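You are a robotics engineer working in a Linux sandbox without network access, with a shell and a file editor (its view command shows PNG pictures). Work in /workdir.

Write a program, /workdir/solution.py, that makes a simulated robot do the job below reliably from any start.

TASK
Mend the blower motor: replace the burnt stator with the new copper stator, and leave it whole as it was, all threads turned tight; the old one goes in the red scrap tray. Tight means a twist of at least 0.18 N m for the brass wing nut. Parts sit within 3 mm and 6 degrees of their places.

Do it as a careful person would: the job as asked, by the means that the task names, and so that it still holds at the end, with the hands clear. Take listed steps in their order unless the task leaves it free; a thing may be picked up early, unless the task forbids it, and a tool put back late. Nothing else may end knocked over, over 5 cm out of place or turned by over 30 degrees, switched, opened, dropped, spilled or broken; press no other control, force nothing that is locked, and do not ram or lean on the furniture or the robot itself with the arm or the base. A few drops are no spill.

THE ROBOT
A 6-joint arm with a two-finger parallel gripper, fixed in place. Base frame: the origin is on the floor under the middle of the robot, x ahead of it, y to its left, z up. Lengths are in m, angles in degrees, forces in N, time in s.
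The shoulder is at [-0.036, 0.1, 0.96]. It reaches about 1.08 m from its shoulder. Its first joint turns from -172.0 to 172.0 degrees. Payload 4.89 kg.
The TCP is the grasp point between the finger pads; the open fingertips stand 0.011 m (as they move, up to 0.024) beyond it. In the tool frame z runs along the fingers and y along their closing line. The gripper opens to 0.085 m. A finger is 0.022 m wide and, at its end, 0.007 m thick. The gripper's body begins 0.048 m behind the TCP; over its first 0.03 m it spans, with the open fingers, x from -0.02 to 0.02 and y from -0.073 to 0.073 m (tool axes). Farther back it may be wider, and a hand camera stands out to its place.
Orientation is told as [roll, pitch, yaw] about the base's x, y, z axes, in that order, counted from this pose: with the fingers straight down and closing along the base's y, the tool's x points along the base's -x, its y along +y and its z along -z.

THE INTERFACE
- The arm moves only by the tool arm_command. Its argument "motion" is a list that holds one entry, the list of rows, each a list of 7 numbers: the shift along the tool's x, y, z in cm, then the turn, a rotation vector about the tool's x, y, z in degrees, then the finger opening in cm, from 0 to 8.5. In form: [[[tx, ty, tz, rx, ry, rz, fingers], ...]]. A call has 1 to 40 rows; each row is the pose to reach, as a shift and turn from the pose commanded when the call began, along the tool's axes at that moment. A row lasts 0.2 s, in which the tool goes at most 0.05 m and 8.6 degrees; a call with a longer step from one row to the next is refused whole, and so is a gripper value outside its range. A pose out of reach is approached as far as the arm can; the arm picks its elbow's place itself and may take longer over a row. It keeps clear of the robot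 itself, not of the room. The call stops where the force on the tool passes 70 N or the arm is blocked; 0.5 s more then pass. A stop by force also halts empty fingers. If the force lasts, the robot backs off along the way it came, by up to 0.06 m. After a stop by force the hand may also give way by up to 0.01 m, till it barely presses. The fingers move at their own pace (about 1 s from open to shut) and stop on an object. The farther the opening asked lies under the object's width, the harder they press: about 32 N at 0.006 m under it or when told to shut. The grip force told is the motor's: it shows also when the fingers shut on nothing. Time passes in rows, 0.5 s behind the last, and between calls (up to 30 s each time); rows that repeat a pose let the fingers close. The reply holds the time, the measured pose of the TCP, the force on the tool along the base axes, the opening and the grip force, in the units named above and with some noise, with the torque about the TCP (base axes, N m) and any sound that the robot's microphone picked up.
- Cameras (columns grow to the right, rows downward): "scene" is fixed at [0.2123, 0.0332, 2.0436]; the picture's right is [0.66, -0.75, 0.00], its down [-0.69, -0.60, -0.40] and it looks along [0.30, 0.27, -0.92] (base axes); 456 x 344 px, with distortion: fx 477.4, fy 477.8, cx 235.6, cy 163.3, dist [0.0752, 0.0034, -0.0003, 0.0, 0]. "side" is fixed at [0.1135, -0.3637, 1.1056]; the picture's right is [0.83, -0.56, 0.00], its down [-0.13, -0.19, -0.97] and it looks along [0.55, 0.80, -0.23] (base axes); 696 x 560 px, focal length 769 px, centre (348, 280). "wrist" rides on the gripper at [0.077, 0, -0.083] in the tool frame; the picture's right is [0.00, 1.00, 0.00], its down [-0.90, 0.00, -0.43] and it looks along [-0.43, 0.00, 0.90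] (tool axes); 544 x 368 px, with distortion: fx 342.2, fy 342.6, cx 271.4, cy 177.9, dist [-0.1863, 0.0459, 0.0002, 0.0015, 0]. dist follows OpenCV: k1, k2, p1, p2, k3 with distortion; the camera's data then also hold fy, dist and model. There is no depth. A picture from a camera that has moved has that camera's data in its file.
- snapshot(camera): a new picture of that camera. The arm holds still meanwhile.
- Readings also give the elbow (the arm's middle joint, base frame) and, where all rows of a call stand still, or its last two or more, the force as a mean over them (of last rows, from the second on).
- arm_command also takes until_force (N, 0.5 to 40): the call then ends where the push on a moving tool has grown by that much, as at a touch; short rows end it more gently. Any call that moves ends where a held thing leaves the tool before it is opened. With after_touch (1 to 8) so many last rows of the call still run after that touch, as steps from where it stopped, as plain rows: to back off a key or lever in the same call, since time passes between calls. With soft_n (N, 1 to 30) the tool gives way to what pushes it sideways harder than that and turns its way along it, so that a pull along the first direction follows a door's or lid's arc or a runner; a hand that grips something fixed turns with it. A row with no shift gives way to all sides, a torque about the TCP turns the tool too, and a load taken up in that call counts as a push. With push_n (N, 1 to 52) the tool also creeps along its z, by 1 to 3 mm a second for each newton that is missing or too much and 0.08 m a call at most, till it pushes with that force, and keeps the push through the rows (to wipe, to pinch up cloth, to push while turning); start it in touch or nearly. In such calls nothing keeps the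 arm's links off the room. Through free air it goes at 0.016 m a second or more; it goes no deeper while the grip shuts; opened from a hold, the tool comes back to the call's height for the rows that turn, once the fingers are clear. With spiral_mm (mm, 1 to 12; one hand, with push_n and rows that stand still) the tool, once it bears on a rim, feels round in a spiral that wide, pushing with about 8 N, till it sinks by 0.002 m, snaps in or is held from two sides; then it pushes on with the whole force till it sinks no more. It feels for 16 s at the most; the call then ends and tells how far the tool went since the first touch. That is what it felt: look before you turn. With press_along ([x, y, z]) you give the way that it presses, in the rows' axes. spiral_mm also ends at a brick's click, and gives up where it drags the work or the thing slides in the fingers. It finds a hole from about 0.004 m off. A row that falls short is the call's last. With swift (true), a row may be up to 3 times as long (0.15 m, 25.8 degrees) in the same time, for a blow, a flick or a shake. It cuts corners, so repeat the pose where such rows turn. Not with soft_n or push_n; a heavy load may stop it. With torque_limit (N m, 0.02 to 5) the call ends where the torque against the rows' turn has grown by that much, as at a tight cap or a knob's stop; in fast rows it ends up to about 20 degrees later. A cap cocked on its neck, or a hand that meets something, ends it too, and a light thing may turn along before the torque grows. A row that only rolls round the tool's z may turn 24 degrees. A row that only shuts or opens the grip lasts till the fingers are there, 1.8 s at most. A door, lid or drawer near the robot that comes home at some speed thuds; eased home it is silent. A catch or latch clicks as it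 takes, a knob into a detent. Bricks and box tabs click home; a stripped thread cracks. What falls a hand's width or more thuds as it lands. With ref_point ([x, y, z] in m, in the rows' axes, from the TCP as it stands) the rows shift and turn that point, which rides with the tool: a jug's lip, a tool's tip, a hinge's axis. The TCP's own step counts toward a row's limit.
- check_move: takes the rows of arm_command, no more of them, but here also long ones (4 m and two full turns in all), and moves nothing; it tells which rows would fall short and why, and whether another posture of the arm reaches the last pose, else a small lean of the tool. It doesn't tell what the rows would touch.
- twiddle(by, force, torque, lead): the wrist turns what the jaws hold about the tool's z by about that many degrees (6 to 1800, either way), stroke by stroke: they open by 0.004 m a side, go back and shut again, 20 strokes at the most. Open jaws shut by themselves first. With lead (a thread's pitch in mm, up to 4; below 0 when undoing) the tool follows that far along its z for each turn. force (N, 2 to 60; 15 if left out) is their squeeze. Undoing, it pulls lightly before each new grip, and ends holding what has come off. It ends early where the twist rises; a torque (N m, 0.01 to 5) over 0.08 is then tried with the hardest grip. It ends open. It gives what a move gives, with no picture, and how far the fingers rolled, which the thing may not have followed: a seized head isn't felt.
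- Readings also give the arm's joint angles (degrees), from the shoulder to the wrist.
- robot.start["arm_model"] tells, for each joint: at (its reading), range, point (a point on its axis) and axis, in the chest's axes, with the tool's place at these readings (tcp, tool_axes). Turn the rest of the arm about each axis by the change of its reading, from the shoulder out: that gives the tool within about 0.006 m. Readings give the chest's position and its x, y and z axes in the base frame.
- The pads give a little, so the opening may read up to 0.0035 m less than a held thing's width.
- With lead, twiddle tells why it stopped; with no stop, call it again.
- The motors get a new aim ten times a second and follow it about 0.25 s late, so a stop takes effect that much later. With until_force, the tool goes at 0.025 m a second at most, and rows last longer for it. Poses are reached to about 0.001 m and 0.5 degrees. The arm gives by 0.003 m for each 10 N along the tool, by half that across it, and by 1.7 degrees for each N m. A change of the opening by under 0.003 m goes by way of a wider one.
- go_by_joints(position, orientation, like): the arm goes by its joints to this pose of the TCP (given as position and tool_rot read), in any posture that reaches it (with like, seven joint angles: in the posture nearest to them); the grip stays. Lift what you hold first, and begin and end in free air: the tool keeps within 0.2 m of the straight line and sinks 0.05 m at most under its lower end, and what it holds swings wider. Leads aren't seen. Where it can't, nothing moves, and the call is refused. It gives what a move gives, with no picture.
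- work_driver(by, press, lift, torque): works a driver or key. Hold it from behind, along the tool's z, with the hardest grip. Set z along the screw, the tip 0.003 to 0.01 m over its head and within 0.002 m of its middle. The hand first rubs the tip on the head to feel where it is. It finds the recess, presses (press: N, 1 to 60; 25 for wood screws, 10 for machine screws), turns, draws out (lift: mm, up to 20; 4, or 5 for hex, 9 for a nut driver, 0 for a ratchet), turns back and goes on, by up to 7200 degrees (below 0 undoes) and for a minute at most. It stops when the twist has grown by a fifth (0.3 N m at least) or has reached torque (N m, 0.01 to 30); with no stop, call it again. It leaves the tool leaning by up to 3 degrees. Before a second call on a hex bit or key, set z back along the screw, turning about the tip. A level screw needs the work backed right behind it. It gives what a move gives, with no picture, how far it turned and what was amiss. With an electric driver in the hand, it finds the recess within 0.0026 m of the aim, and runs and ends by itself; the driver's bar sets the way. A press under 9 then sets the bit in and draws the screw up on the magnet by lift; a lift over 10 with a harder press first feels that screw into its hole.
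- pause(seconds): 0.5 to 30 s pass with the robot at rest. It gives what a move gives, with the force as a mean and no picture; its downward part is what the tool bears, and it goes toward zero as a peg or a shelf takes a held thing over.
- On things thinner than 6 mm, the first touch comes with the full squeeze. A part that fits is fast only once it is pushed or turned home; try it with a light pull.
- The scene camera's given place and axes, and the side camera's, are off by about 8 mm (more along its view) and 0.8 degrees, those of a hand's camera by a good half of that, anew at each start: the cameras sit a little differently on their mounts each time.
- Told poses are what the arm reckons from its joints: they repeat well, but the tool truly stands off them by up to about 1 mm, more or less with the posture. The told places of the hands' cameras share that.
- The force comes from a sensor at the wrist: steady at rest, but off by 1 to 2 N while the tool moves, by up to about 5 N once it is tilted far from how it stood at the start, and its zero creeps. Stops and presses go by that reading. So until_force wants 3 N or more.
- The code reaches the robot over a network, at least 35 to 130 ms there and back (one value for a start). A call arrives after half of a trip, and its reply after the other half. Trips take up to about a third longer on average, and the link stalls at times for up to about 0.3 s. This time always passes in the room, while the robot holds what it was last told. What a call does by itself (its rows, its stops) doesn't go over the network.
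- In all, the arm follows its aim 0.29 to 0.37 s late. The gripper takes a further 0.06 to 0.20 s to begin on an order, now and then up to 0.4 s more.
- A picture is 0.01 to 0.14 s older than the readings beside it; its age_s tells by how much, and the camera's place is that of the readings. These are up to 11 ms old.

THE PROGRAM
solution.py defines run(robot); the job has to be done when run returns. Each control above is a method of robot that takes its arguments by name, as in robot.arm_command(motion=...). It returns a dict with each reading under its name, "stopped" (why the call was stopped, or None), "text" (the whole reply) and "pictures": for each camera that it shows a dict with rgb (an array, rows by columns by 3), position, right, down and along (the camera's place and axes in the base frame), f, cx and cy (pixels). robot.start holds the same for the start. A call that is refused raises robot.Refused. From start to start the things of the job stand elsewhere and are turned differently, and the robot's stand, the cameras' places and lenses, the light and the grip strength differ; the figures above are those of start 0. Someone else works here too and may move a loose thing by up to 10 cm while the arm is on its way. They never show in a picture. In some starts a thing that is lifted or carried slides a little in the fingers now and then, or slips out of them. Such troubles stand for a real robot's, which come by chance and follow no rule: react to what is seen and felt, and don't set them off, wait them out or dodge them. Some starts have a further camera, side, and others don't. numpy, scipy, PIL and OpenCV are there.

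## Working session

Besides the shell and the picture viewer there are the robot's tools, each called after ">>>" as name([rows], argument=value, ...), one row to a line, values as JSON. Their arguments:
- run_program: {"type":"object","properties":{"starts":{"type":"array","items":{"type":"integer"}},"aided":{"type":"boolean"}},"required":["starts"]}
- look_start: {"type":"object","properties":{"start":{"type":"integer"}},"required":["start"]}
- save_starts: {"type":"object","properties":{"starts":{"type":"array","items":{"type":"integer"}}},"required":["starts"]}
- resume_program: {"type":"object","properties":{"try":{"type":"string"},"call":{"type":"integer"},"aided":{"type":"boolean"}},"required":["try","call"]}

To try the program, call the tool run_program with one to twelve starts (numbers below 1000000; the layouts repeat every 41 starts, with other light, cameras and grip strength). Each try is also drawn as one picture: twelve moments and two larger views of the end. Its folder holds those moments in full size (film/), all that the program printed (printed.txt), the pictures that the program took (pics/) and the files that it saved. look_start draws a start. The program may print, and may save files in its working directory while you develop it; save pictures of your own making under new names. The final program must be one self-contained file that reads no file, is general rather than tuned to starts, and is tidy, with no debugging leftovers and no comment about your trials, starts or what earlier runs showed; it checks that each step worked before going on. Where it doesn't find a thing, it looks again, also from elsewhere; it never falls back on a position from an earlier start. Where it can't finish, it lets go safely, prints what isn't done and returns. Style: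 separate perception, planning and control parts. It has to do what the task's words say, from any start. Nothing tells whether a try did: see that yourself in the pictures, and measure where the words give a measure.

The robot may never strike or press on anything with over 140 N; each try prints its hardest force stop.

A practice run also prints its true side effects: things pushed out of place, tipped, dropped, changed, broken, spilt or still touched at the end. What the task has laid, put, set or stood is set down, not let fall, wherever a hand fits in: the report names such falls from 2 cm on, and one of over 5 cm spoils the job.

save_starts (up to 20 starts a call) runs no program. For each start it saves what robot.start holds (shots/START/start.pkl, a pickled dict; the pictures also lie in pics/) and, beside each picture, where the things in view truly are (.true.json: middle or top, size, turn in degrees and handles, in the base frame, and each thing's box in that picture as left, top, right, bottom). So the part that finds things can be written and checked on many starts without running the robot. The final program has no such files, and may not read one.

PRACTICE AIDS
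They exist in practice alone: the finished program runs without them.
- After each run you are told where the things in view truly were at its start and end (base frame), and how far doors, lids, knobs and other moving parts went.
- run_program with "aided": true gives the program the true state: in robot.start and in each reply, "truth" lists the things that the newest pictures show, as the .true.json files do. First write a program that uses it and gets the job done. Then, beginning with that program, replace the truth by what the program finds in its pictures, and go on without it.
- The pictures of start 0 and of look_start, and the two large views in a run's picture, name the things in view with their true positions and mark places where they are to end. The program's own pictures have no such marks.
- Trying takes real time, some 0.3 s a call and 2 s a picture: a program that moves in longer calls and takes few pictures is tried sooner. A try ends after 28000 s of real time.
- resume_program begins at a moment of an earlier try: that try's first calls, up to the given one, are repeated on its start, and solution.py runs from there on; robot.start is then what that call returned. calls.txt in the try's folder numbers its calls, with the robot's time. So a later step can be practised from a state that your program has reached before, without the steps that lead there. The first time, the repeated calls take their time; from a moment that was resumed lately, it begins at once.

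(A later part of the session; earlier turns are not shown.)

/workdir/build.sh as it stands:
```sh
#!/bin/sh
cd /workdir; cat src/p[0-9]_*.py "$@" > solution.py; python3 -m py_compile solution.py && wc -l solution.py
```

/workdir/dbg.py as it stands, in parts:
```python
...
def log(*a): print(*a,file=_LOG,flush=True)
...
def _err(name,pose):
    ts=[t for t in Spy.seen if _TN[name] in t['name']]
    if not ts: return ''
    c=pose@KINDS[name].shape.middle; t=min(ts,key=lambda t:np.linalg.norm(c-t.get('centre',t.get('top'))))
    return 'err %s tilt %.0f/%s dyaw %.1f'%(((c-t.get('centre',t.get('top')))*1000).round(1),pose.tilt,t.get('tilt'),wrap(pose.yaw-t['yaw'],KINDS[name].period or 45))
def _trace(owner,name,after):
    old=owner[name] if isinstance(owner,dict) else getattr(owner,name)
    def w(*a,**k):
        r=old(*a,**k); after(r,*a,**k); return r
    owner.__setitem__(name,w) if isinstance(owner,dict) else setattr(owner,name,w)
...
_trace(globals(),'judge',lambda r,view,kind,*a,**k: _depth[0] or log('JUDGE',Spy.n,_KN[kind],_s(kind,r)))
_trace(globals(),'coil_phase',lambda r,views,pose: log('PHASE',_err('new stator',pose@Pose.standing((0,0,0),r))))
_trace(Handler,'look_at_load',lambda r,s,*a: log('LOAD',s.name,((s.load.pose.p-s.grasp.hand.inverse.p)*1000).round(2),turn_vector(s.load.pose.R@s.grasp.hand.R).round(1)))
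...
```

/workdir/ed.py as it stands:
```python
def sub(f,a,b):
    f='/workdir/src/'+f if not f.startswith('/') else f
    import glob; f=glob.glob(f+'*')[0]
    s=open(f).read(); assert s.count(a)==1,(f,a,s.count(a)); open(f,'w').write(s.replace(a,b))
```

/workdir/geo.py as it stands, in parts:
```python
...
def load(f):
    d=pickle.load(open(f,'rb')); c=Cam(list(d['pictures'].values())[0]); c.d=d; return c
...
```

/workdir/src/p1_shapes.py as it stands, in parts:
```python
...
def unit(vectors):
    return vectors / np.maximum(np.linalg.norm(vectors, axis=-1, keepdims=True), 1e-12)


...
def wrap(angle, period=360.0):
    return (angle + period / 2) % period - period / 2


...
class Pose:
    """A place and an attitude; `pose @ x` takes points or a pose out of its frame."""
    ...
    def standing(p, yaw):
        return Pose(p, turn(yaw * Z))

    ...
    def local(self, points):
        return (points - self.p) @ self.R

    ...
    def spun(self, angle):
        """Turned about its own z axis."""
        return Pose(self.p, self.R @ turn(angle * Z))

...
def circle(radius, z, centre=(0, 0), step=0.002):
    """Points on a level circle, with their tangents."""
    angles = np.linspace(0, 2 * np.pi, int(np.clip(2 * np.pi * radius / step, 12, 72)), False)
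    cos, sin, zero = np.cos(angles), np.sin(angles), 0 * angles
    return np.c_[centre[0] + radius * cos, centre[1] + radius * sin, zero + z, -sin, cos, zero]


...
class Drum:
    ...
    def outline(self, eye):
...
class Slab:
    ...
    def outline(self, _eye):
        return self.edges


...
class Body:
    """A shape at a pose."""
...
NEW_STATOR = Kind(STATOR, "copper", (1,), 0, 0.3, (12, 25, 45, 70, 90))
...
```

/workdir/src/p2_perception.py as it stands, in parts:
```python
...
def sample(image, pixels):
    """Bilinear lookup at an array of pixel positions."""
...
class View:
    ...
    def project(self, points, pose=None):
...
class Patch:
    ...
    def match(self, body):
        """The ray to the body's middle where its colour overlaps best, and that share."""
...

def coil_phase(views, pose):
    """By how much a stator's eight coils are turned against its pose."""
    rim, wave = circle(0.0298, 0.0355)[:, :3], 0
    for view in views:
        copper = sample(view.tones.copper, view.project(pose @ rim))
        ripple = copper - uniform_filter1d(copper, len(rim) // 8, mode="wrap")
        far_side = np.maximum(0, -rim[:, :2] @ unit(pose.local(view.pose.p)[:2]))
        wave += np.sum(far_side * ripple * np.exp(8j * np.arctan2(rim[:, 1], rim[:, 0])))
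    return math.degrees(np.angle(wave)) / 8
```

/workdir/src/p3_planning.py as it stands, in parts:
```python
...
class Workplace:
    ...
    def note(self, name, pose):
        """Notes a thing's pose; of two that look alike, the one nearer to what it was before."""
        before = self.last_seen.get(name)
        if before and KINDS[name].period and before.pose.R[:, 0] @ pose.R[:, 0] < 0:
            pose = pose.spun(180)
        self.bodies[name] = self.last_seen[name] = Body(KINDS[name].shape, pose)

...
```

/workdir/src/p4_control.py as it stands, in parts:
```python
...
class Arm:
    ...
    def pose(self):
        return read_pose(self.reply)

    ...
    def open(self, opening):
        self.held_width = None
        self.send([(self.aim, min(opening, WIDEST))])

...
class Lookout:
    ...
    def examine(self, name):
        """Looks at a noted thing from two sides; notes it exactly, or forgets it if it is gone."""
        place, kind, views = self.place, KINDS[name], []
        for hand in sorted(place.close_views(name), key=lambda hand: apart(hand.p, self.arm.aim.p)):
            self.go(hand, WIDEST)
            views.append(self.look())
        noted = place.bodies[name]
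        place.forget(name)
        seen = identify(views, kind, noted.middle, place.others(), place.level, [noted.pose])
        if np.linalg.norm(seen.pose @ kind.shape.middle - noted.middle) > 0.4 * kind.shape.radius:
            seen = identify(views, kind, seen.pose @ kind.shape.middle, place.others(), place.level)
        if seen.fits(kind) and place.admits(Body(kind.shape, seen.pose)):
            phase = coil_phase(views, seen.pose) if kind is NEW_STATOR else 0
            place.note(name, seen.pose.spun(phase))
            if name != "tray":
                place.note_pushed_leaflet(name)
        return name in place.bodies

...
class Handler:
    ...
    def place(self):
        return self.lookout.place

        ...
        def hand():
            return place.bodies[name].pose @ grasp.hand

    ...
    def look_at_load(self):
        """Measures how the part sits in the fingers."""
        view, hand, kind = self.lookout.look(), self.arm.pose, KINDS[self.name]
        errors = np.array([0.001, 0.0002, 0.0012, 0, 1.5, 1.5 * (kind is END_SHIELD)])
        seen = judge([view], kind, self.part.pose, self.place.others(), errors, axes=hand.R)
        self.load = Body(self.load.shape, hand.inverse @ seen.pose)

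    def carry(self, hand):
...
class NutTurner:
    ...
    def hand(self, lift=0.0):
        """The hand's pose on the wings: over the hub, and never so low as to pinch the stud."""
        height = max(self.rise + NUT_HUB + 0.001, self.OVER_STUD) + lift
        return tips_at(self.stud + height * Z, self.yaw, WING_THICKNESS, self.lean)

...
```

View /workdir/v/a.png

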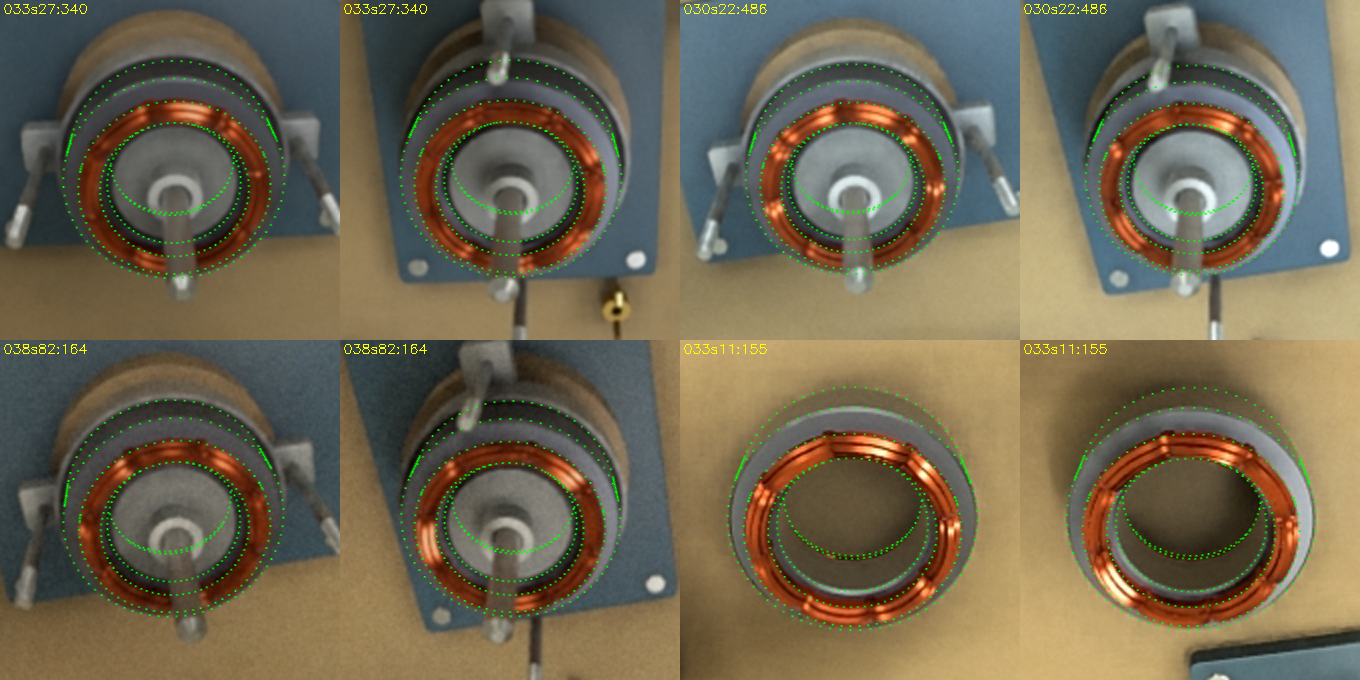

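```bash
cd /workdir && python3 - <<'EOF'
from ed import sub
s=open('src/p2_perception.py').read()
old=s[s.index('def coil_phase'):]
new='''def squared_to_coils(views, pose):
    """A copper stator's pose, spun to agree with the eight bulges in its coils' far outline."""
    band = np.array([circle(radius, 0.0345)[:, :3] for radius in np.linspace(0.028, 0.034, 24)])
    ways, wave = unit(band[0, :, :2]), 0
    for view in views:
        copper = sample(view.tones.copper, view.project(pose @ band)).mean(axis=0)
        ripple = copper - uniform_filter1d(copper, len(ways) // 8, mode="wrap")
        far_side = np.maximum(0, -ways @ unit(pose.local(view.pose.p)[:2]))
        wave += np.sum(np.sqrt(far_side) * ripple * (ways @ (1, 1j)) ** 8)
    return pose.spun(math.degrees(np.angle(wave)) / 8)
'''
sub('p2',old,new)
sub('p4','''            phase = coil_phase(views, seen.pose) if kind is NEW_STATOR else 0
            place.note(name, seen.pose.spun(phase))
''','''            pose = squared_to_coils(views, seen.pose) if kind is NEW_STATOR else seen.pose
            place.note(name, pose)
''')
sub('p4','''        self.load = Body(self.load.shape, hand.inverse @ seen.pose)
''','''        pose = squared_to_coils([view], seen.pose) if kind is NEW_STATOR else seen.pose
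        self.load = Body(self.load.shape, hand.inverse @ pose)
''')
d=open('dbg.py').read()
d=d.replace("""_trace(globals(),'coil_phase',lambda r,views,pose: log('PHASE',_err('new stator',pose@Pose.standing((0,0,0),r))))""","""_trace(globals(),'squared_to_coils',lambda r,views,pose: log('PHASE',len(views),_err('new stator',r)))""")
open('dbg.py','w').write(d)
EOF
cat > t65.py <<'EOF'
src=open('t63.py').read().split("N=144")[0]; exec(src)
for C in (H,B):
    e=np.array([wrap(squared_to_coils(vs,P).yaw-P.yaw-true,45) for id,vs,P,true in C]); print(e.mean().round(2),e.std().round(2),np.sort(abs(e))[-5:].round(1))
EOF
python3 t65.py; ./build.sh; python3 lint.py
```

```text
bench now 0.44102105181840423 1.085011057576684 3.9177285413112486
0.12 1.01 [1.6 1.6 1.9 2.1 2.4]
-1.08 1.44 [3.4 3.5 4.3 4.7 8.1]
2146 solution.py
unused ['brass', 'burnt', 'run']
undefined set()
unused in outline ['_eye']
lines 2147 {100: 0, 105: 0, 110: 0}
```

```bash
cd /workdir && ./build.sh dbg.py
```

```text
2235 solution.py
```

>>> run_program(starts=[94,95,96,97,98,99,100,101,102,103,104,93], aided=true)

```text
start 94: the program ran to its end; ended at 1142 s after 617 calls; force stops 0; side effects: none; picture: runs/039_start94/film.png
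truly, at the start (base frame, m): new copper stator middle [0.598, 0.369, 0.754], turned 165.0 degrees; motor rotor middle [0.68, 0.48, 0.818], turned -90.0 degrees; motor end shield middle [0.68, 0.48, 0.821], turned -90.0 degrees; brass wing nut middle [0.68, 0.527, 0.837], turned -90.0 degrees; brass wing nut middle [0.68, 0.433, 0.837], turned -90.0 degrees; burnt stator middle [0.68, 0.48, 0.797], turned -90.0 degrees; motor scrap top [0.695, 0.19, 0.739], turned -81.0 degrees; red scrap tray middle [0.695, 0.19, 0.749], turned -81.0 degrees; green lead middle [0.58, -0.015, 0.738]
truly, at the end (base frame, m): new copper stator middle [0.68, 0.48, 0.797], turned -134.0 degrees; motor rotor middle [0.68, 0.48, 0.818], turned -90.0 degrees; motor end shield middle [0.68, 0.48, 0.821], turned -90.0 degrees; brass wing nut middle [0.68, 0.527, 0.837], turned 52.0 degrees; brass wing nut middle [0.68, 0.433, 0.837], turned 39.0 degrees; burnt stator middle [0.695, 0.19, 0.758], turned -126.0 degrees; motor scrap top [0.695, 0.19, 0.739], turned -81.0 degrees; blower motor leaflet middle [0.941, 0.468, 0.868], turned -91.0 degrees; rotor block middle [0.765, 0.645, 0.747], turned -90.0 degrees; red scrap tray middle [0.695, 0.19, 0.749], turned -81.0 degrees
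fit the new stator: the part slipped out of the fingers; starting the step again
screw the left nut on: the left nut is not where it was; starting the step again
screw the left nut on: the part slipped out of the fingers; starting the step again
Done: the new stator is in, both nuts are tight and the old stator is in the tray.
calls 617 t 1141.9 cpu 26

start 95: the program ran to its end; ended at 439 s after 189 calls; force stops 0; side effects: motor stator on the floor; picture: runs/039_start95/film.png
truly, at the start (base frame, m): new copper stator middle [0.859, 0.297, 0.754], turned 93.0 degrees; motor rotor middle [0.78, 0.43, 0.818], turned -90.0 degrees; motor end shield middle [0.78, 0.43, 0.821], turned -90.0 degrees; brass wing nut middle [0.78, 0.477, 0.837], turned -90.0 degrees; brass wing nut middle [0.78, 0.383, 0.837], turned -90.0 degrees; burnt stator middle [0.78, 0.43, 0.797], turned -90.0 degrees; motor scrap top [0.662, 0.241, 0.739], turned -75.0 degrees; red scrap tray middle [0.662, 0.241, 0.749], turned -75.0 degrees
truly, at the end (base frame, m): new copper stator middle [0.514, -1.202, 0.037], turned 13.0 degrees; motor rotor middle [0.78, 0.43, 0.818], turned -90.0 degrees; white thrust collar middle [0.78, 0.43, 0.812], turned -90.0 degrees; motor end shield middle [0.638, 0.483, 0.755], turned -90.0 degrees; brass wing nut middle [0.757, 0.573, 0.743], turned -90.0 degrees; brass wing nut middle [0.658, 0.392, 0.743], turned -90.0 degrees; burnt stator middle [0.656, 0.239, 0.758], turned -107.0 degrees; motor scrap top [0.643, 0.238, 0.739], turned -87.0 degrees; red scrap tray middle [0.643, 0.238, 0.749], turned -87.0 degrees
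fit the new stator: the new stator is not where it was; starting the step again
fit the new stator: the part slipped out of the fingers; starting the step again
Stopping: the new stator cannot be found. Not done: fit the new stator; fit the end shield; screw the right nut on; screw the left nut on; tighten the nuts; check the finished work.
calls 189 t 439.4 cpu 12

start 96: the program ran to its end; ended at 1121 s after 584 calls; force stops 0; side effects: none; picture: runs/039_start96/film.png
truly, at the start (base frame, m): new copper stator middle [0.657, 0.438, 0.754], turned -54.0 degrees; motor rotor middle [0.73, 0.58, 0.818], turned -90.0 degrees; motor end shield middle [0.73, 0.58, 0.821], turned -90.0 degrees; brass wing nut middle [0.73, 0.627, 0.837], turned -90.0 degrees; brass wing nut middle [0.73, 0.533, 0.837], turned -90.0 degrees; burnt stator middle [0.73, 0.58, 0.797], turned -90.0 degrees; motor scrap top [0.738, 0.294, 0.739], turned -84.0 degrees; green lead middle [0.63, 0.085, 0.738]; green plug middle [0.727, 0.111, 0.741], turned -90.0 degrees; red scrap tray middle [0.738, 0.294, 0.749], turned -84.0 degrees; green plug middle [0.727, 0.059, 0.741], turned -90.0 degrees
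truly, at the end (base frame, m): new copper stator middle [0.73, 0.58, 0.797], turned -45.0 degrees; motor rotor middle [0.73, 0.58, 0.818], turned -90.0 degrees; motor end shield middle [0.73, 0.58, 0.821], turned -90.0 degrees; brass wing nut middle [0.73, 0.627, 0.837], turned 51.0 degrees; brass wing nut middle [0.73, 0.533, 0.837], turned -130.0 degrees; burnt stator middle [0.737, 0.295, 0.758], turned -144.0 degrees; motor scrap top [0.738, 0.294, 0.739], turned -84.0 degrees; blower motor leaflet middle [0.969, 0.576, 0.868], turned -91.0 degrees; rotor block middle [0.815, 0.745, 0.747], turned -90.0 degrees; red scrap tray middle [0.738, 0.294, 0.749], turned -84.0 degrees
put the old stator in the tray: the part slipped out of the fingers; starting the step again
screw the right nut on: the right nut is not where it was; starting the step again
Done: the new stator is in, both nuts are tight and the old stator is in the tray.
calls 584 t 1120.8 cpu 24

start 97: the program ran to its end; ended at 1069 s after 561 calls; force stops 0; side effects: none; picture: runs/039_start97/film.png
truly, at the start (base frame, m): new copper stator middle [0.799, -0.362, 0.754], turned 147.0 degrees; motor rotor middle [0.714, -0.318, 0.818], turned -135.0 degrees; motor end shield middle [0.714, -0.318, 0.821], turned -135.0 degrees; brass wing nut middle [0.747, -0.285, 0.837], turned -135.0 degrees; brass wing nut middle [0.681, -0.351, 0.837], turned -135.0 degrees; burnt stator middle [0.714, -0.318, 0.797], turned -135.0 degrees; motor scrap top [0.547, -0.506, 0.739], turned -158.0 degrees; red scrap tray middle [0.547, -0.506, 0.749], turned -158.0 degrees
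truly, at the end (base frame, m): new copper stator middle [0.714, -0.318, 0.797], turned 134.0 degrees; motor rotor middle [0.714, -0.318, 0.818], turned -135.0 degrees; motor end shield middle [0.714, -0.318, 0.821], turned -135.0 degrees; brass wing nut middle [0.747, -0.285, 0.837], turned -18.0 degrees; brass wing nut middle [0.681, -0.351, 0.837], turned 153.0 degrees; burnt stator middle [0.547, -0.507, 0.758], turned -173.0 degrees; motor scrap top [0.547, -0.506, 0.739], turned -158.0 degrees; blower motor leaflet middle [0.891, -0.501, 0.868], turned -133.0 degrees; rotor block middle [0.891, -0.261, 0.747], turned -135.0 degrees; red scrap tray middle [0.547, -0.506, 0.749], turned -158.0 degrees
Done: the new stator is in, both nuts are tight and the old stator is in the tray.
calls 561 t 1068.7 cpu 19

start 98: the program ran to its end; ended at 1055 s after 547 calls; force stops 0; side effects: none; picture: runs/039_start98/film.png
truly, at the start (base frame, m): new copper stator middle [0.71, -0.386, 0.754], turned -44.0 degrees; motor rotor middle [0.644, -0.318, 0.818], turned -135.0 degrees; motor end shield middle [0.644, -0.318, 0.821], turned -135.0 degrees; brass wing nut middle [0.677, -0.285, 0.837], turned -135.0 degrees; brass wing nut middle [0.61, -0.351, 0.837], turned -135.0 degrees; burnt stator middle [0.644, -0.318, 0.797], turned -135.0 degrees; motor scrap top [0.458, -0.409, 0.739], turned 103.0 degrees; red scrap tray middle [0.458, -0.409, 0.749], turned 103.0 degrees; green lead middle [0.222, -0.597, 0.738]; green plug middle [0.31, -0.648, 0.741], turned -135.0 degrees; green plug middle [0.273, -0.684, 0.741], turned -135.0 degrees
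truly, at the end (base frame, m): new copper stator middle [0.644, -0.318, 0.797], turned -42.0 degrees; motor rotor middle [0.643, -0.318, 0.818], turned -135.0 degrees; motor end shield middle [0.644, -0.318, 0.821], turned -135.0 degrees; brass wing nut middle [0.677, -0.285, 0.837], turned 165.0 degrees; brass wing nut middle [0.61, -0.351, 0.837], turned 152.0 degrees; burnt stator middle [0.458, -0.409, 0.758], turned 177.0 degrees; motor scrap top [0.458, -0.409, 0.739], turned 103.0 degrees; blower motor leaflet middle [0.804, -0.514, 0.868], turned -135.0 degrees; rotor block middle [0.82, -0.261, 0.747], turned -135.0 degrees; red scrap tray middle [0.458, -0.409, 0.749], turned 103.0 degrees
Done: the new stator is in, both nuts are tight and the old stator is in the tray.
calls 547 t 1055.3 cpu 17

start 99: the program ran to its end; ended at 1040 s after 565 calls; force stops 0; side effects: none; picture: runs/039_start99/film.png
truly, at the start (base frame, m): new copper stator middle [0.603, 0.293, 0.754], turned 122.0 degrees; motor rotor middle [0.68, 0.43, 0.818], turned -90.0 degrees; motor end shield middle [0.68, 0.43, 0.821], turned -90.0 degrees; brass wing nut middle [0.68, 0.477, 0.837], turned -90.0 degrees; brass wing nut middle [0.68, 0.383, 0.837], turned -90.0 degrees; burnt stator middle [0.68, 0.43, 0.797], turned -90.0 degrees; motor scrap top [0.737, 0.254, 0.739], turned -97.0 degrees
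truly, at the end (base frame, m): new copper stator middle [0.68, 0.43, 0.797], turned 179.0 degrees; motor rotor middle [0.68, 0.43, 0.818], turned -90.0 degrees; motor end shield middle [0.68, 0.43, 0.821], turned -90.0 degrees; brass wing nut middle [0.68, 0.477, 0.837], turned 47.0 degrees; brass wing nut middle [0.68, 0.383, 0.837], turned -141.0 degrees; burnt stator middle [0.738, 0.254, 0.758], turned -126.0 degrees; motor scrap top [0.737, 0.254, 0.739], turned -97.0 degrees; blower motor leaflet middle [0.924, 0.419, 0.868], turned -89.0 degrees; rotor block middle [0.765, 0.595, 0.747], turned -90.0 degrees; red scrap tray middle [0.737, 0.254, 0.749], turned -97.0 degrees
fit the new stator: the part slipped out of the fingers; starting the step again
Done: the new stator is in, both nuts are tight and the old stator is in the tray.
calls 565 t 1039.5 cpu 17

start 100: the program ran to its end; ended at 1034 s after 553 calls; force stops 0; side effects: none; picture: runs/039_start100/film.png
truly, at the start (base frame, m): new copper stator middle [0.687, 0.453, 0.754], turned -109.0 degrees; motor rotor middle [0.68, 0.58, 0.818], turned -90.0 degrees; motor end shield middle [0.68, 0.58, 0.821], turned -90.0 degrees; brass wing nut middle [0.68, 0.627, 0.837], turned -90.0 degrees; brass wing nut middle [0.68, 0.533, 0.837], turned -90.0 degrees; burnt stator middle [0.68, 0.58, 0.797], turned -90.0 degrees; motor scrap top [0.6, 0.309, 0.739], turned -101.0 degrees
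truly, at the end (base frame, m): new copper stator middle [0.68, 0.58, 0.797], turned -89.0 degrees; motor rotor middle [0.68, 0.58, 0.818], turned -90.0 degrees; motor end shield middle [0.68, 0.58, 0.821], turned -90.0 degrees; brass wing nut middle [0.68, 0.627, 0.837], turned -124.0 degrees; brass wing nut middle [0.68, 0.533, 0.837], turned -137.0 degrees; burnt stator middle [0.6, 0.309, 0.758], turned -116.0 degrees; motor scrap top [0.6, 0.309, 0.739], turned -101.0 degrees; blower motor leaflet middle [0.935, 0.626, 0.868], turned -92.0 degrees; rotor block middle [0.765, 0.745, 0.747], turned -90.0 degrees; red scrap tray middle [0.6, 0.309, 0.749], turned -101.0 degrees
Done: the new stator is in, both nuts are tight and the old stator is in the tray.
calls 553 t 1033.7 cpu 16

start 101: the program ran to its end; ended at 1036 s after 549 calls; force stops 0; side effects: none; picture: runs/039_start101/film.png
truly, at the start (base frame, m): new copper stator middle [0.663, 0.347, 0.754], turned 33.0 degrees; motor rotor middle [0.68, 0.48, 0.818], turned -90.0 degrees; motor end shield middle [0.68, 0.48, 0.821], turned -90.0 degrees; brass wing nut middle [0.68, 0.527, 0.837], turned -90.0 degrees; brass wing nut middle [0.68, 0.433, 0.837], turned -90.0 degrees; burnt stator middle [0.68, 0.48, 0.797], turned -90.0 degrees; motor scrap top [0.629, 0.198, 0.739], turned -101.0 degrees
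truly, at the end (base frame, m): new copper stator middle [0.68, 0.48, 0.797], turned 45.0 degrees; motor rotor middle [0.68, 0.48, 0.818], turned -90.0 degrees; motor end shield middle [0.68, 0.48, 0.821], turned -90.0 degrees; brass wing nut middle [0.68, 0.527, 0.837], turned 53.0 degrees; brass wing nut middle [0.68, 0.433, 0.837], turned 43.0 degrees; burnt stator middle [0.629, 0.198, 0.758], turned -131.0 degrees; motor scrap top [0.629, 0.198, 0.739], turned -101.0 degrees; blower motor leaflet middle [0.933, 0.522, 0.868], turned -90.0 degrees; rotor block middle [0.765, 0.645, 0.747], turned -90.0 degrees; red scrap tray middle [0.629, 0.198, 0.749], turned -101.0 degrees
Done: the new stator is in, both nuts are tight and the old stator is in the tray.
calls 549 t 1036.4 cpu 16

start 102: the program ran to its end; ended at 1054 s after 553 calls; force stops 0; side effects: none; picture: runs/039_start102/film.png
truly, at the start (base frame, m): new copper stator middle [0.646, 0.405, 0.754], turned -151.0 degrees; motor rotor middle [0.78, 0.48, 0.818], turned -90.0 degrees; motor end shield middle [0.78, 0.48, 0.821], turned -90.0 degrees; brass wing nut middle [0.78, 0.527, 0.837], turned -90.0 degrees; brass wing nut middle [0.78, 0.433, 0.837], turned -90.0 degrees; burnt stator middle [0.78, 0.48, 0.797], turned -90.0 degrees; motor scrap top [0.805, 0.295, 0.739], turned 26.0 degrees; green lead middle [0.68, -0.015, 0.738]; green plug middle [0.777, 0.011, 0.741], turned -90.0 degrees; green plug middle [0.777, -0.041, 0.741], turned -90.0 degrees; red lead middle [0.679, -0.155, 0.738]
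truly, at the end (base frame, m): new copper stator middle [0.78, 0.48, 0.797], turned -135.0 degrees; motor rotor middle [0.78, 0.48, 0.818], turned -90.0 degrees; motor end shield middle [0.78, 0.48, 0.821], turned -90.0 degrees; brass wing nut middle [0.78, 0.527, 0.837], turned -141.0 degrees; brass wing nut middle [0.78, 0.433, 0.837], turned -143.0 degrees; burnt stator middle [0.804, 0.295, 0.758], turned -124.0 degrees; motor scrap top [0.805, 0.295, 0.739], turned 26.0 degrees; blower motor leaflet middle [1.018, 0.501, 0.868], turned -91.0 degrees; red scrap tray middle [0.805, 0.295, 0.749], turned 26.0 degrees; rotor block middle [0.865, 0.645, 0.747], turned -90.0 degrees
Done: the new stator is in, both nuts are tight and the old stator is in the tray.
calls 553 t 1054.0 cpu 16

start 103: the program ran to its end; ended at 1034 s after 550 calls; force stops 0; side effects: none; picture: runs/039_start103/film.png
truly, at the start (base frame, m): new copper stator middle [0.748, 0.444, 0.754], turned 122.0 degrees; motor rotor middle [0.73, 0.58, 0.818], turned -90.0 degrees; motor end shield middle [0.73, 0.58, 0.821], turned -90.0 degrees; brass wing nut middle [0.73, 0.627, 0.837], turned -90.0 degrees; brass wing nut middle [0.73, 0.533, 0.837], turned -90.0 degrees; burnt stator middle [0.73, 0.58, 0.797], turned -90.0 degrees; motor scrap top [0.721, 0.289, 0.739], turned -85.0 degrees
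truly, at the end (base frame, m): new copper stator middle [0.731, 0.58, 0.797], turned 134.0 degrees; motor rotor middle [0.73, 0.58, 0.818], turned -90.0 degrees; motor end shield middle [0.73, 0.58, 0.821], turned -90.0 degrees; brass wing nut middle [0.73, 0.627, 0.837], turned 57.0 degrees; brass wing nut middle [0.73, 0.533, 0.837], turned 46.0 degrees; burnt stator middle [0.721, 0.29, 0.758], turned -115.0 degrees; motor scrap top [0.721, 0.289, 0.739], turned -85.0 degrees; blower motor leaflet middle [0.975, 0.505, 0.868], turned -89.0 degrees; rotor block middle [0.815, 0.745, 0.747], turned -90.0 degrees; red scrap tray middle [0.721, 0.289, 0.749], turned -85.0 degrees
Done: the new stator is in, both nuts are tight and the old stator is in the tray.
calls 550 t 1033.9 cpu 16

start 104: the program ran to its end; ended at 1107 s after 580 calls; force stops 0; side effects: none; picture: runs/039_start104/film.png
truly, at the start (base frame, m): new copper stator middle [0.695, 0.343, 0.754], turned -116.0 degrees; motor rotor middle [0.73, 0.48, 0.818], turned -90.0 degrees; motor end shield middle [0.73, 0.48, 0.821], turned -90.0 degrees; brass wing nut middle [0.73, 0.527, 0.837], turned -90.0 degrees; brass wing nut middle [0.73, 0.433, 0.837], turned -90.0 degrees; burnt stator middle [0.73, 0.48, 0.797], turned -90.0 degrees; motor scrap top [0.72, 0.187, 0.739], turned -85.0 degrees; red scrap tray middle [0.72, 0.187, 0.749], turned -85.0 degrees
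truly, at the end (base frame, m): new copper stator middle [0.73, 0.48, 0.797], turned -88.0 degrees; motor rotor middle [0.73, 0.48, 0.818], turned -90.0 degrees; motor end shield middle [0.73, 0.48, 0.821], turned -90.0 degrees; brass wing nut middle [0.73, 0.527, 0.837], turned 47.0 degrees; brass wing nut middle [0.73, 0.433, 0.837], turned -139.0 degrees; burnt stator middle [0.72, 0.188, 0.758], turned -130.0 degrees; motor scrap top [0.72, 0.187, 0.739], turned -85.0 degrees; blower motor leaflet middle [0.966, 0.465, 0.868], turned -90.0 degrees; rotor block middle [0.815, 0.645, 0.747], turned -90.0 degrees; red scrap tray middle [0.72, 0.187, 0.749], turned -85.0 degrees
fit the end shield: the part slipped out of the fingers; starting the step again
screw the right nut on: the part slipped out of the fingers; starting the step again
Done: the new stator is in, both nuts are tight and the old stator is in the tray.
calls 580 t 1106.7 cpu 25

start 93: the program ran to its end; ended at 1039 s after 555 calls; force stops 0; side effects: none; picture: runs/039_start93/film.png
truly, at the start (base frame, m): new copper stator middle [0.761, 0.523, 0.754], turned -158.0 degrees; motor rotor middle [0.68, 0.63, 0.818], turned -90.0 degrees; motor end shield middle [0.68, 0.63, 0.821], turned -90.0 degrees; brass wing nut middle [0.68, 0.677, 0.837], turned -90.0 degrees; brass wing nut middle [0.68, 0.583, 0.837], turned -90.0 degrees; burnt stator middle [0.68, 0.63, 0.797], turned -90.0 degrees; motor scrap top [0.739, 0.346, 0.739], turned 176.0 degrees
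truly, at the end (base frame, m): new copper stator middle [0.68, 0.63, 0.797], turned -134.0 degrees; motor rotor middle [0.68, 0.63, 0.818], turned -90.0 degrees; motor end shield middle [0.68, 0.63, 0.821], turned -90.0 degrees; brass wing nut middle [0.68, 0.677, 0.837], turned 64.0 degrees; brass wing nut middle [0.68, 0.583, 0.837], turned 50.0 degrees; burnt stator middle [0.74, 0.346, 0.758], turned -124.0 degrees; motor scrap top [0.739, 0.346, 0.739], turned 176.0 degrees; blower motor leaflet middle [0.94, 0.597, 0.868], turned -89.0 degrees; rotor block middle [0.765, 0.795, 0.747], turned -90.0 degrees; red scrap tray middle [0.739, 0.346, 0.749], turned 176.0 degrees
Done: the new stator is in, both nuts are tight and the old stator is in the tray.
calls 555 t 1038.8 cpu 16
```

```bash
cd /workdir && sed -n '/STEP fit the new stator/,$p' runs/039_start95/log.txt | cut -c1-190 | head -48; echo; for f in runs/03[189]_start*/log.txt; do grep -B1 -H "UPSET.*slipped" $f | grep -v -e UPSET -e '^--' | cut -c1-170 | sed 's/runs.//;s/.log.txt//'; done
```

```text
STEP fit the new stator call 135 t 349.8
  136 t354 examine.go.move 15  0.8496 0.3011 0.8554 | 0.1 0.2 -24.7 F -0.4 0.1 0.2 Tz -0.02 w 0.0853 0.0  
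  137 snap wrist fit_new_stator.locate.examine
  138 t358 examine.go.move 14  0.8544 0.2868 0.8558 | 0.1 0.0 65.4 F -0.4 -0.2 0.0 Tz -0.02 w 0.0853 0.0  
  139 snap wrist fit_new_stator.locate.examine
IDENT 139 new stator ov 0.72 ed 0.67 err [-0.9 -0.9 -0.4] tilt 0/0 dyaw -16.1
PHASE 2 err [-0.9 -0.9 -0.4] tilt 0/0 dyaw -0.6
  140 t361 pick.go.move 9  0.8583 0.2959 0.801 | -0.2 -0.1 17.4 F -0.4 -0.5 0.7 Tz 0.0 w 0.0853 0.1  
  141 snap wrist pick_anyhow.pick.confirm
JUDGE 141 new stator ov 0.00 ed 0.02 err [76.3 24.1 -0.4] tilt 0/0 dyaw 4.4
UPSET 141 the new stator is not where it was
  142 t362 _p.recover.open 1  0.8582 0.296 0.801 | -0.2 0.0 17.5 F -0.26 -0.28 0.63 Tz 0.0 w 0.0853 0.1  
  143 t365 _p.recover.feel 12 until=20 0.8579 0.2961 0.8509 | -0.2 0.0 17.4 F 0.3 0.0 0.0 Tz -0.01 w 0.0853 0.1  
  144 t367 look_at.go.move 6  0.7967 0.2744 0.9688 | -0.1 0.1 20.2 F 0.0 -0.1 -0.2 Tz -0.02 w 0.0853 0.0  
  145 snap wrist fit_new_stator.locate.look_at
FIND new stator ov 0.60 ed 0.60 err [-0.  -0.3 -0.4] tilt 0/0 dyaw 2.0;
  146 t370 examine.go.move 9  0.7771 0.2614 0.8552 | 0.0 -0.2 65.6 F 0.1 0.1 0.7 Tz 0.0 w 0.0853 0.1  
  147 snap wrist fit_new_stator.locate.examine
  148 t373 examine.go.move 14  0.7718 0.2763 0.8556 | -0.2 -0.3 -24.5 F 0.0 -0.3 0.1 Tz 0.0 w 0.0853 0.1  
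  149 snap wrist fit_new_stator.locate.examine
IDENT 149 new stator ov 0.72 ed 0.60 err [-0.2 -0.2 -0.4] tilt 0/0 dyaw 18.5
PHASE 2 err [-0.2 -0.2 -0.4] tilt 0/0 dyaw 0.2
  150 t376 pick.go.move 8  0.7815 0.2716 0.8006 | -0.2 0.0 13.2 F -0.3 0.1 1.0 Tz 0.01 w 0.0853 0.2  
  151 snap wrist pick_anyhow.pick.confirm
JUDGE 151 new stator ov 0.73 ed 0.57 err [-0.2 -0.  -0.4] tilt 0/0 dyaw 0.2
  152 t377 pick_anyhow.pick.move 1  0.7815 0.2716 0.8007 | -0.2 0.0 13.1 F -0.6 0.0 0.8 Tz 0.0 w 0.0853 0.0  
  153 t379 pick_anyhow.pick.feel 8 until=4 0.7815 0.2717 0.7737 | -0.2 0.0 13.1 F -0.7 -0.1 0.8 Tz 0.0 w 0.0853 0.0  
  154 snap wrist pick_anyhow.pick.confirm
JUDGE 154 new stator ov 0.76 ed 0.47 err [-0.7 -0.2 -0.4] tilt 0/0 dyaw 0.2
  155 t380 pick_anyhow.pick.move 2  0.7815 0.2717 0.7738 | -0.2 0.0 13.1 F -0.4 -0.2 0.7 Tz -0.01 w 0.0853 0.0  
  156 t382 take.grip.open 1  0.7815 0.2717 0.7739 | -0.2 0.0 13.1 F -0.34 -0.02 0.83 Tz 0.01 w 0.0728 37.7  
TOOK new stator lean 0 in part 0 w 0.0728/0.0730
  157 t385 pick.lift.feel 11 until=20 0.7812 0.2717 0.8195 | -0.2 0.0 13.1 F -0.2 0.2 -4.7 Tz -0.03 w 0.0728 37.3  
  158 t387 carry.go.move 6  0.7808 0.2719 0.918 | -0.2 0.1 13.1 F -0.5 0.1 -4.8 Tz -0.02 w 0.0728 37.3  
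  159 t388 carry.go.move 9  0.7796 0.3651 0.9198 | 0.0 0.1 40.6 F -0.1 1.5 -0.2 Tz -0.02 w 0.0639 0.0 stopped in row 7: the held thing left the tool; the commanded pose is now the measured o
UPSET 159 the part slipped out of the fingers
  160 t390 _p.recover.open 1  0.7798 0.3633 0.9203 | -0.1 0.1 40.4 F -0.21 0.03 0.3 Tz -0.01 w 0.0719 0.1  
  161 t393 _p.recover.feel 12 until=20 0.7802 0.3635 0.9705 | -0.1 0.1 40.4 F -0.4 0.0 -0.3 Tz -0.02 w 0.0719 0.1  
  162 t395 look_at.go.move 5  0.7218 0.3344 0.9691 | 0.0 0.0 26.9 F 0.5 -0.1 0.3 Tz -0.02 w 0.0853 0.0  
  163 snap wrist fit_new_stator.locate.look_at
FIND new stator
  164 t396 look_at.go.move 4  0.7008 0.3915 0.9784 | -0.1 0.0 31.3 F 0.1 -0.3 0.1 Tz -0.01 w 0.0853 0.1  
  165 t397 look_at.go.move 2  0.7008 0.3939 0.9785 | 0.0 0.1 31.3 F -0.2 -0.4 -0.1 Tz -0.01 w 0.0853 0.1  
  166 snap wrist fit_new_stator.locate.look_at
FIND new stator
  167 t399 look_at.go.move 7  0.6752 0.2257 0.9786 | 0.1 0.1 20.2 F -0.4 0.3 -0.2 Tz 0.0 w 0.0853 0.0  
  168 snap wrist fit_new_stator.locate.look_at
FIND new stator

031_start41-  145 t376 pick.lift.feel 11 until=20 0.7302 0.3022 0.8071 | 0.0 0.2 6.3 F -0.6 0.0 0.5 Tz 0.01 w 0.064 0.1 stopped in row 10: the held thing lef
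038_start82-  156 t402 fit_new_stator.lower_over_shaft.feel 40 until=4 0.6809 0.4317 0.8576 | 0.1 0.7 59.9 F -1.0 -0.3 0.3 Tz 0.0 w 0.062 0.1 stopped in row 
038_start87-  243 t607 pick.lift.feel 11 until=20 0.5215 -0.7216 0.8147 | 0.0 -0.1 179.3 F 0.2 0.0 -0.4 Tz -0.02 w 0.0 33.6 stopped in row 11: the held thing
038_start93-  60 t164 carry.go.move 8  0.6213 0.4917 0.8152 | -0.2 0.1 -90.2 F -0.3 0.0 0.1 Tz 0.0 w 0.0 34.4  
038_start93-  161 t416 pick.lift.feel 11 until=20 0.762 0.5229 0.8197 | -0.2 -0.1 34.6 F -0.3 0.1 0.0 Tz -0.01 w 0.0644 0.0 stopped in row 11: the held thing
038_start93-  202 t492 carry.go.move 6  0.5423 0.5823 0.9317 | 0.1 0.0 44.6 F -0.1 0.0 -0.2 Tz 0.0 w 0.0132 0.1 stopped in row 6: the held thing left the too
039_start104-  171 t430 pick.lift.feel 11 until=20 0.5921 0.5247 0.8343 | 0.0 0.1 30.0 F 1.2 -0.9 -0.8 Tz -0.01 w 0.0133 0.0 stopped in row 11: the held thin
039_start104-  213 t511 carry.go.move 5  0.6108 0.4338 0.8885 | 0.1 0.1 89.7 F 0.3 -1.1 -0.2 Tz -0.02 w 0.0 24.5  
039_start94-  148 t380 pick.lift.feel 11 until=20 0.5975 0.3693 0.7995 | -0.1 0.2 29.9 F 0.2 0.4 0.3 Tz 0.01 w 0.0645 0.2 stopped in row 8: the held thing le
039_start94-  285 t671 carry.go.move 5  0.6708 0.6518 0.8875 | 0.0 -0.3 92.8 F -0.3 0.8 -0.8 Tz -0.02 w 0.0 21.7  
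039_start95-  159 t388 carry.go.move 9  0.7796 0.3651 0.9198 | 0.0 0.1 40.6 F -0.1 1.5 -0.2 Tz -0.02 w 0.0639 0.0 stopped in row 7: the held thing left the t
039_start96-  131 t366 pick.lift.feel 22 until=20 0.7302 0.5806 0.8641 | 0.0 -0.1 44.8 F 0.7 0.0 1.2 Tz -0.02 w 0.0532 0.0 stopped in row 10: the held thing 
039_start99-  144 t375 pick.lift.feel 11 until=20 0.6034 0.2932 0.8062 | 0.1 0.0 17.3 F 0.4 -0.4 0.0 Tz 0.01 w 0.0645 0.1 stopped in row 9: the held thing le
```

View /workdir/runs/039_start95/film.png

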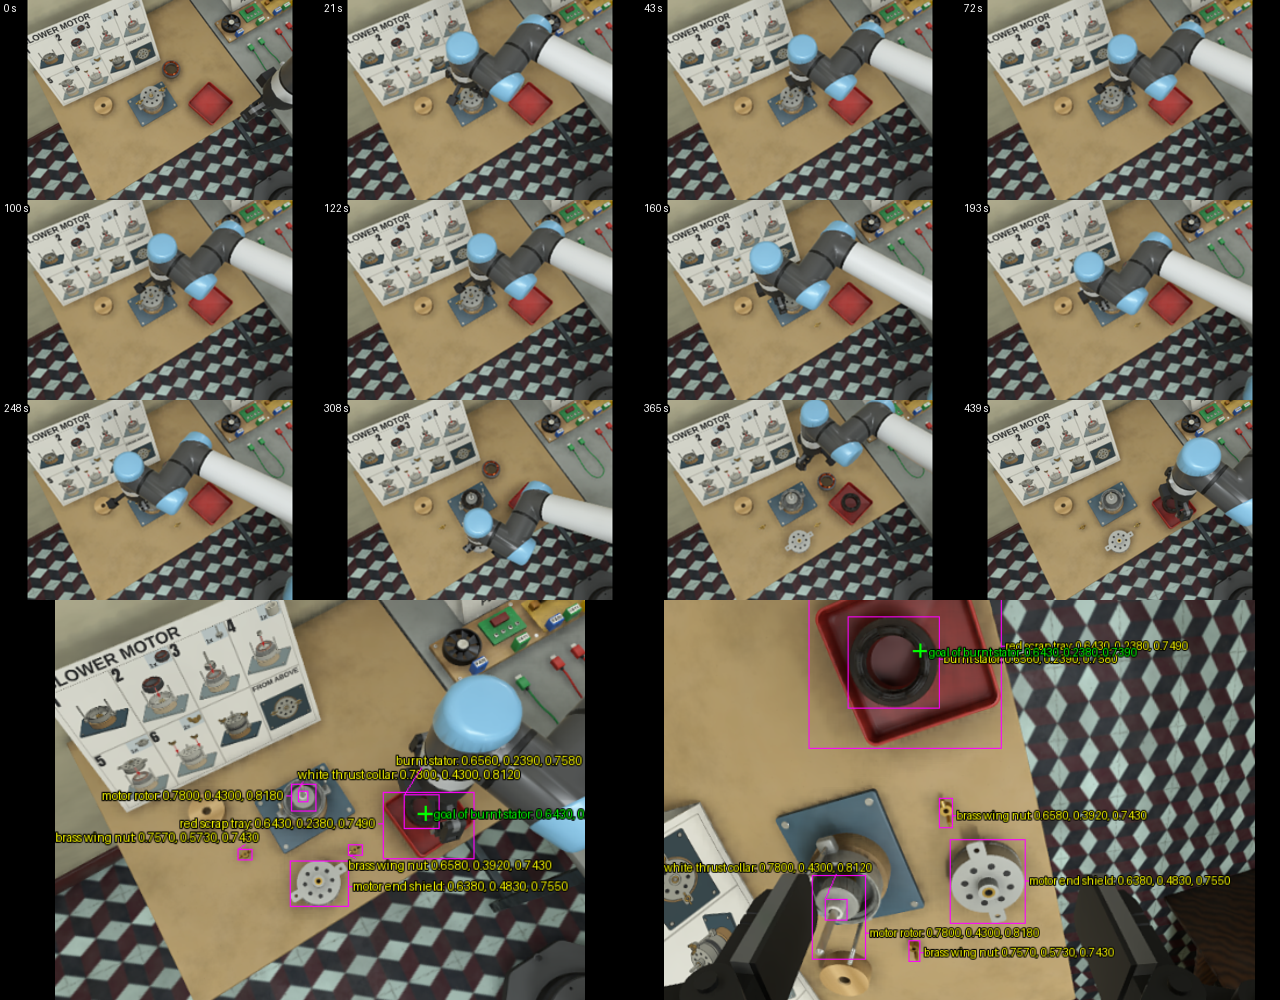

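```bash
cd /workdir && cat > t66.py <<'EOF'
import glob,re,collections
cnt=collections.Counter(); sl=collections.defaultdict(list); slide=collections.defaultdict(list)
for f in sorted(glob.glob('runs/02[4567]_start*/log.txt')+glob.glob('runs/03[189]_start*/log.txt')):
    held=None; step=''; t=0
    for l in open(f):
        if l.startswith('STEP'): step=l
        m=re.match(r'\s+\d+ t(\d+) (\S+)',l)
        if m: t=int(m[1]); where=m[2]; last=l
        if l.startswith('TOOK'):
            m=re.match(r'TOOK (.*?) lean.* w (\S+)/(\S+)',l); name=m[1].replace('left ','').replace('right ','')
            held=(name,m[3],'off' if ' off ' in step or 'tray' in step else 'on'); cnt[held]+=1; t0=t
        if l.startswith('UPSET') and 'slipped' in l and held: sl[held].append((f[5:16].replace('_start','s').strip('/lo'),t-t0,where.split('.')[-2]))
        if l.startswith('LOAD') and held:
            v=re.search(r'\[(.*?)\]',l)[1].split(); slide[held].append(float(v[2]))
for k in sorted(cnt):
    if cnt[k]>3: print(k,cnt[k],len(sl[k]),sl[k],'slides',[x for x in slide[k] if x>0.9])
EOF
python3 t66.py; grep -E "lift.feel|grip.open" runs/039_start97/log.txt | cut -c1-150
```

```text
('end shield', '0.0220', 'off') 70 1 [('025s4', 10, 'set_down')] slides []
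('end shield', '0.0220', 'on') 71 3 [('024s8', 3, 'lift'), ('038s93', 5, 'go'), ('039s10', 3, 'lift')] slides [1.14, 1.63, 1.34]
('new stator', '0.0730', 'on') 84 11 [('025s21', 3, 'lift'), ('025s29', 5, 'go'), ('025s9', 3, 'lift'), ('026s22', 5, 'go'), ('027s8', 2, 'feel'), ('031s41', 3, 'lift'), ('038s82', 15, 'lower_over_shaft'), ('038s93', 3, 'lift'), ('039s94', 2, 'lift'), ('039s95', 6, 'go'), ('039s99', 3, 'lift')] slides [1.77]
('nut', '0.0032', 'off') 150 5 [('025s6', 1, 'lift'), ('026s20', 2, 'lift'), ('026s22', 4, 'go'), ('027s9', 4, 'move'), ('038s93', 4, 'go')] slides []
('nut', '0.0032', 'on') 143 4 [('027s4', 4, 'move'), ('038s87', 3, 'lift'), ('039s10', 5, 'go'), ('039s94', 5, 'go')] slides []
('old stator', '0.0620', 'off') 74 3 [('025s9', 3, 'lift'), ('027s4', 3, 'feel'), ('039s96', 2, 'lift')] slides []
('old stator', '0.0730', 'off') 8 3 [('027s25', 2, 'feel'), ('027s25', 3, 'feel'), ('027s25', 4, 'move')] slides []
  60 t159 take.grip.open 1  0.6795 -0.3511 0.8732 | 0.2 -0.1 -134.7 F -0.21 -0.19 -0.53 Tz -0.01 w 0.0032 30.4  
  61 t160 take_nut_off.lift.feel 4 until=20 0.6796 -0.3512 0.885 | 0.1 -0.1 -134.7 F -0.3 -0.1 -0.8 Tz -0.03 w 0.0032 30.2  
  103 t295 take.grip.open 1  0.7459 -0.2847 0.8735 | -0.1 0.0 -134.7 F -0.11 -0.3 -0.85 Tz -0.01 w 0.0032 30.5  
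  104 t297 take_nut_off.lift.feel 4 until=20 0.7461 -0.285 0.8844 | 0.0 0.0 -134.7 F -0.2 -0.5 -0.5 Tz -0.01 w 0.0032 30.7  
  113 t318 take.grip.open 1  0.7128 -0.3177 0.8547 | 0.0 -0.1 -30.0 F -0.38 -0.39 0.48 Tz 0.0 w 0.0216 28.1  
  114 t323 pick.lift.feel 18 until=20 0.7123 -0.3177 0.9319 | -0.1 -0.1 -30.0 F -0.6 -0.9 -1.4 Tz -0.01 w 0.0216 28.6  
  127 t351 take.grip.open 1  0.7126 -0.3177 0.8281 | -0.1 0.1 -14.6 F -0.42 -0.33 0.9 Tz 0.0 w 0.0612 34.4  
  128 t357 pick.lift.feel 22 until=20 0.713 -0.3177 0.9293 | -0.1 0.1 -14.6 F -0.3 -0.7 -5.1 Tz -0.01 w 0.0612 34.5  
  151 t394 take.grip.open 1  0.7979 -0.3608 0.7732 | 0.1 0.1 -5.3 F 0.0 -0.88 0.34 Tz 0.01 w 0.0727 28.7  
  152 t397 pick.lift.feel 11 until=20 0.7973 -0.3615 0.8196 | 0.1 0.1 -5.3 F -0.4 -0.4 -4.9 Tz -0.02 w 0.0727 28.9  
  174 t442 take.grip.open 1  0.6545 -0.1823 0.7876 | -0.1 0.0 -29.8 F -0.5 -0.83 0.67 Tz 0.02 w 0.0216 34.1  
  175 t445 pick.lift.feel 11 until=20 0.6543 -0.1826 0.8334 | -0.1 0.0 -29.8 F -0.9 -0.8 -1.4 Tz -0.01 w 0.0216 33.8  
  197 t486 take.grip.open 1  0.5951 -0.2618 0.7686 | 0.2 -0.2 45.5 F -0.34 -0.45 0.07 Tz 0.04 w 0.0032 30.5  
  198 t489 pick.lift.feel 11 until=20 0.5953 -0.2617 0.8147 | 0.2 -0.2 45.5 F 0.1 -0.8 -0.7 Tz -0.01 w 0.0032 30.4  
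  247 t618 take.grip.open 1  0.8045 -0.2012 0.7694 | -0.1 0.0 -135.2 F -0.51 -0.78 0.08 Tz 0.03 w 0.0032 30.7  
  248 t621 pick.lift.feel 11 until=20 0.8041 -0.2009 0.8146 | -0.1 0.0 -135.2 F -0.3 -0.4 -0.4 Tz 0.02 w 0.0032 30.5  
```

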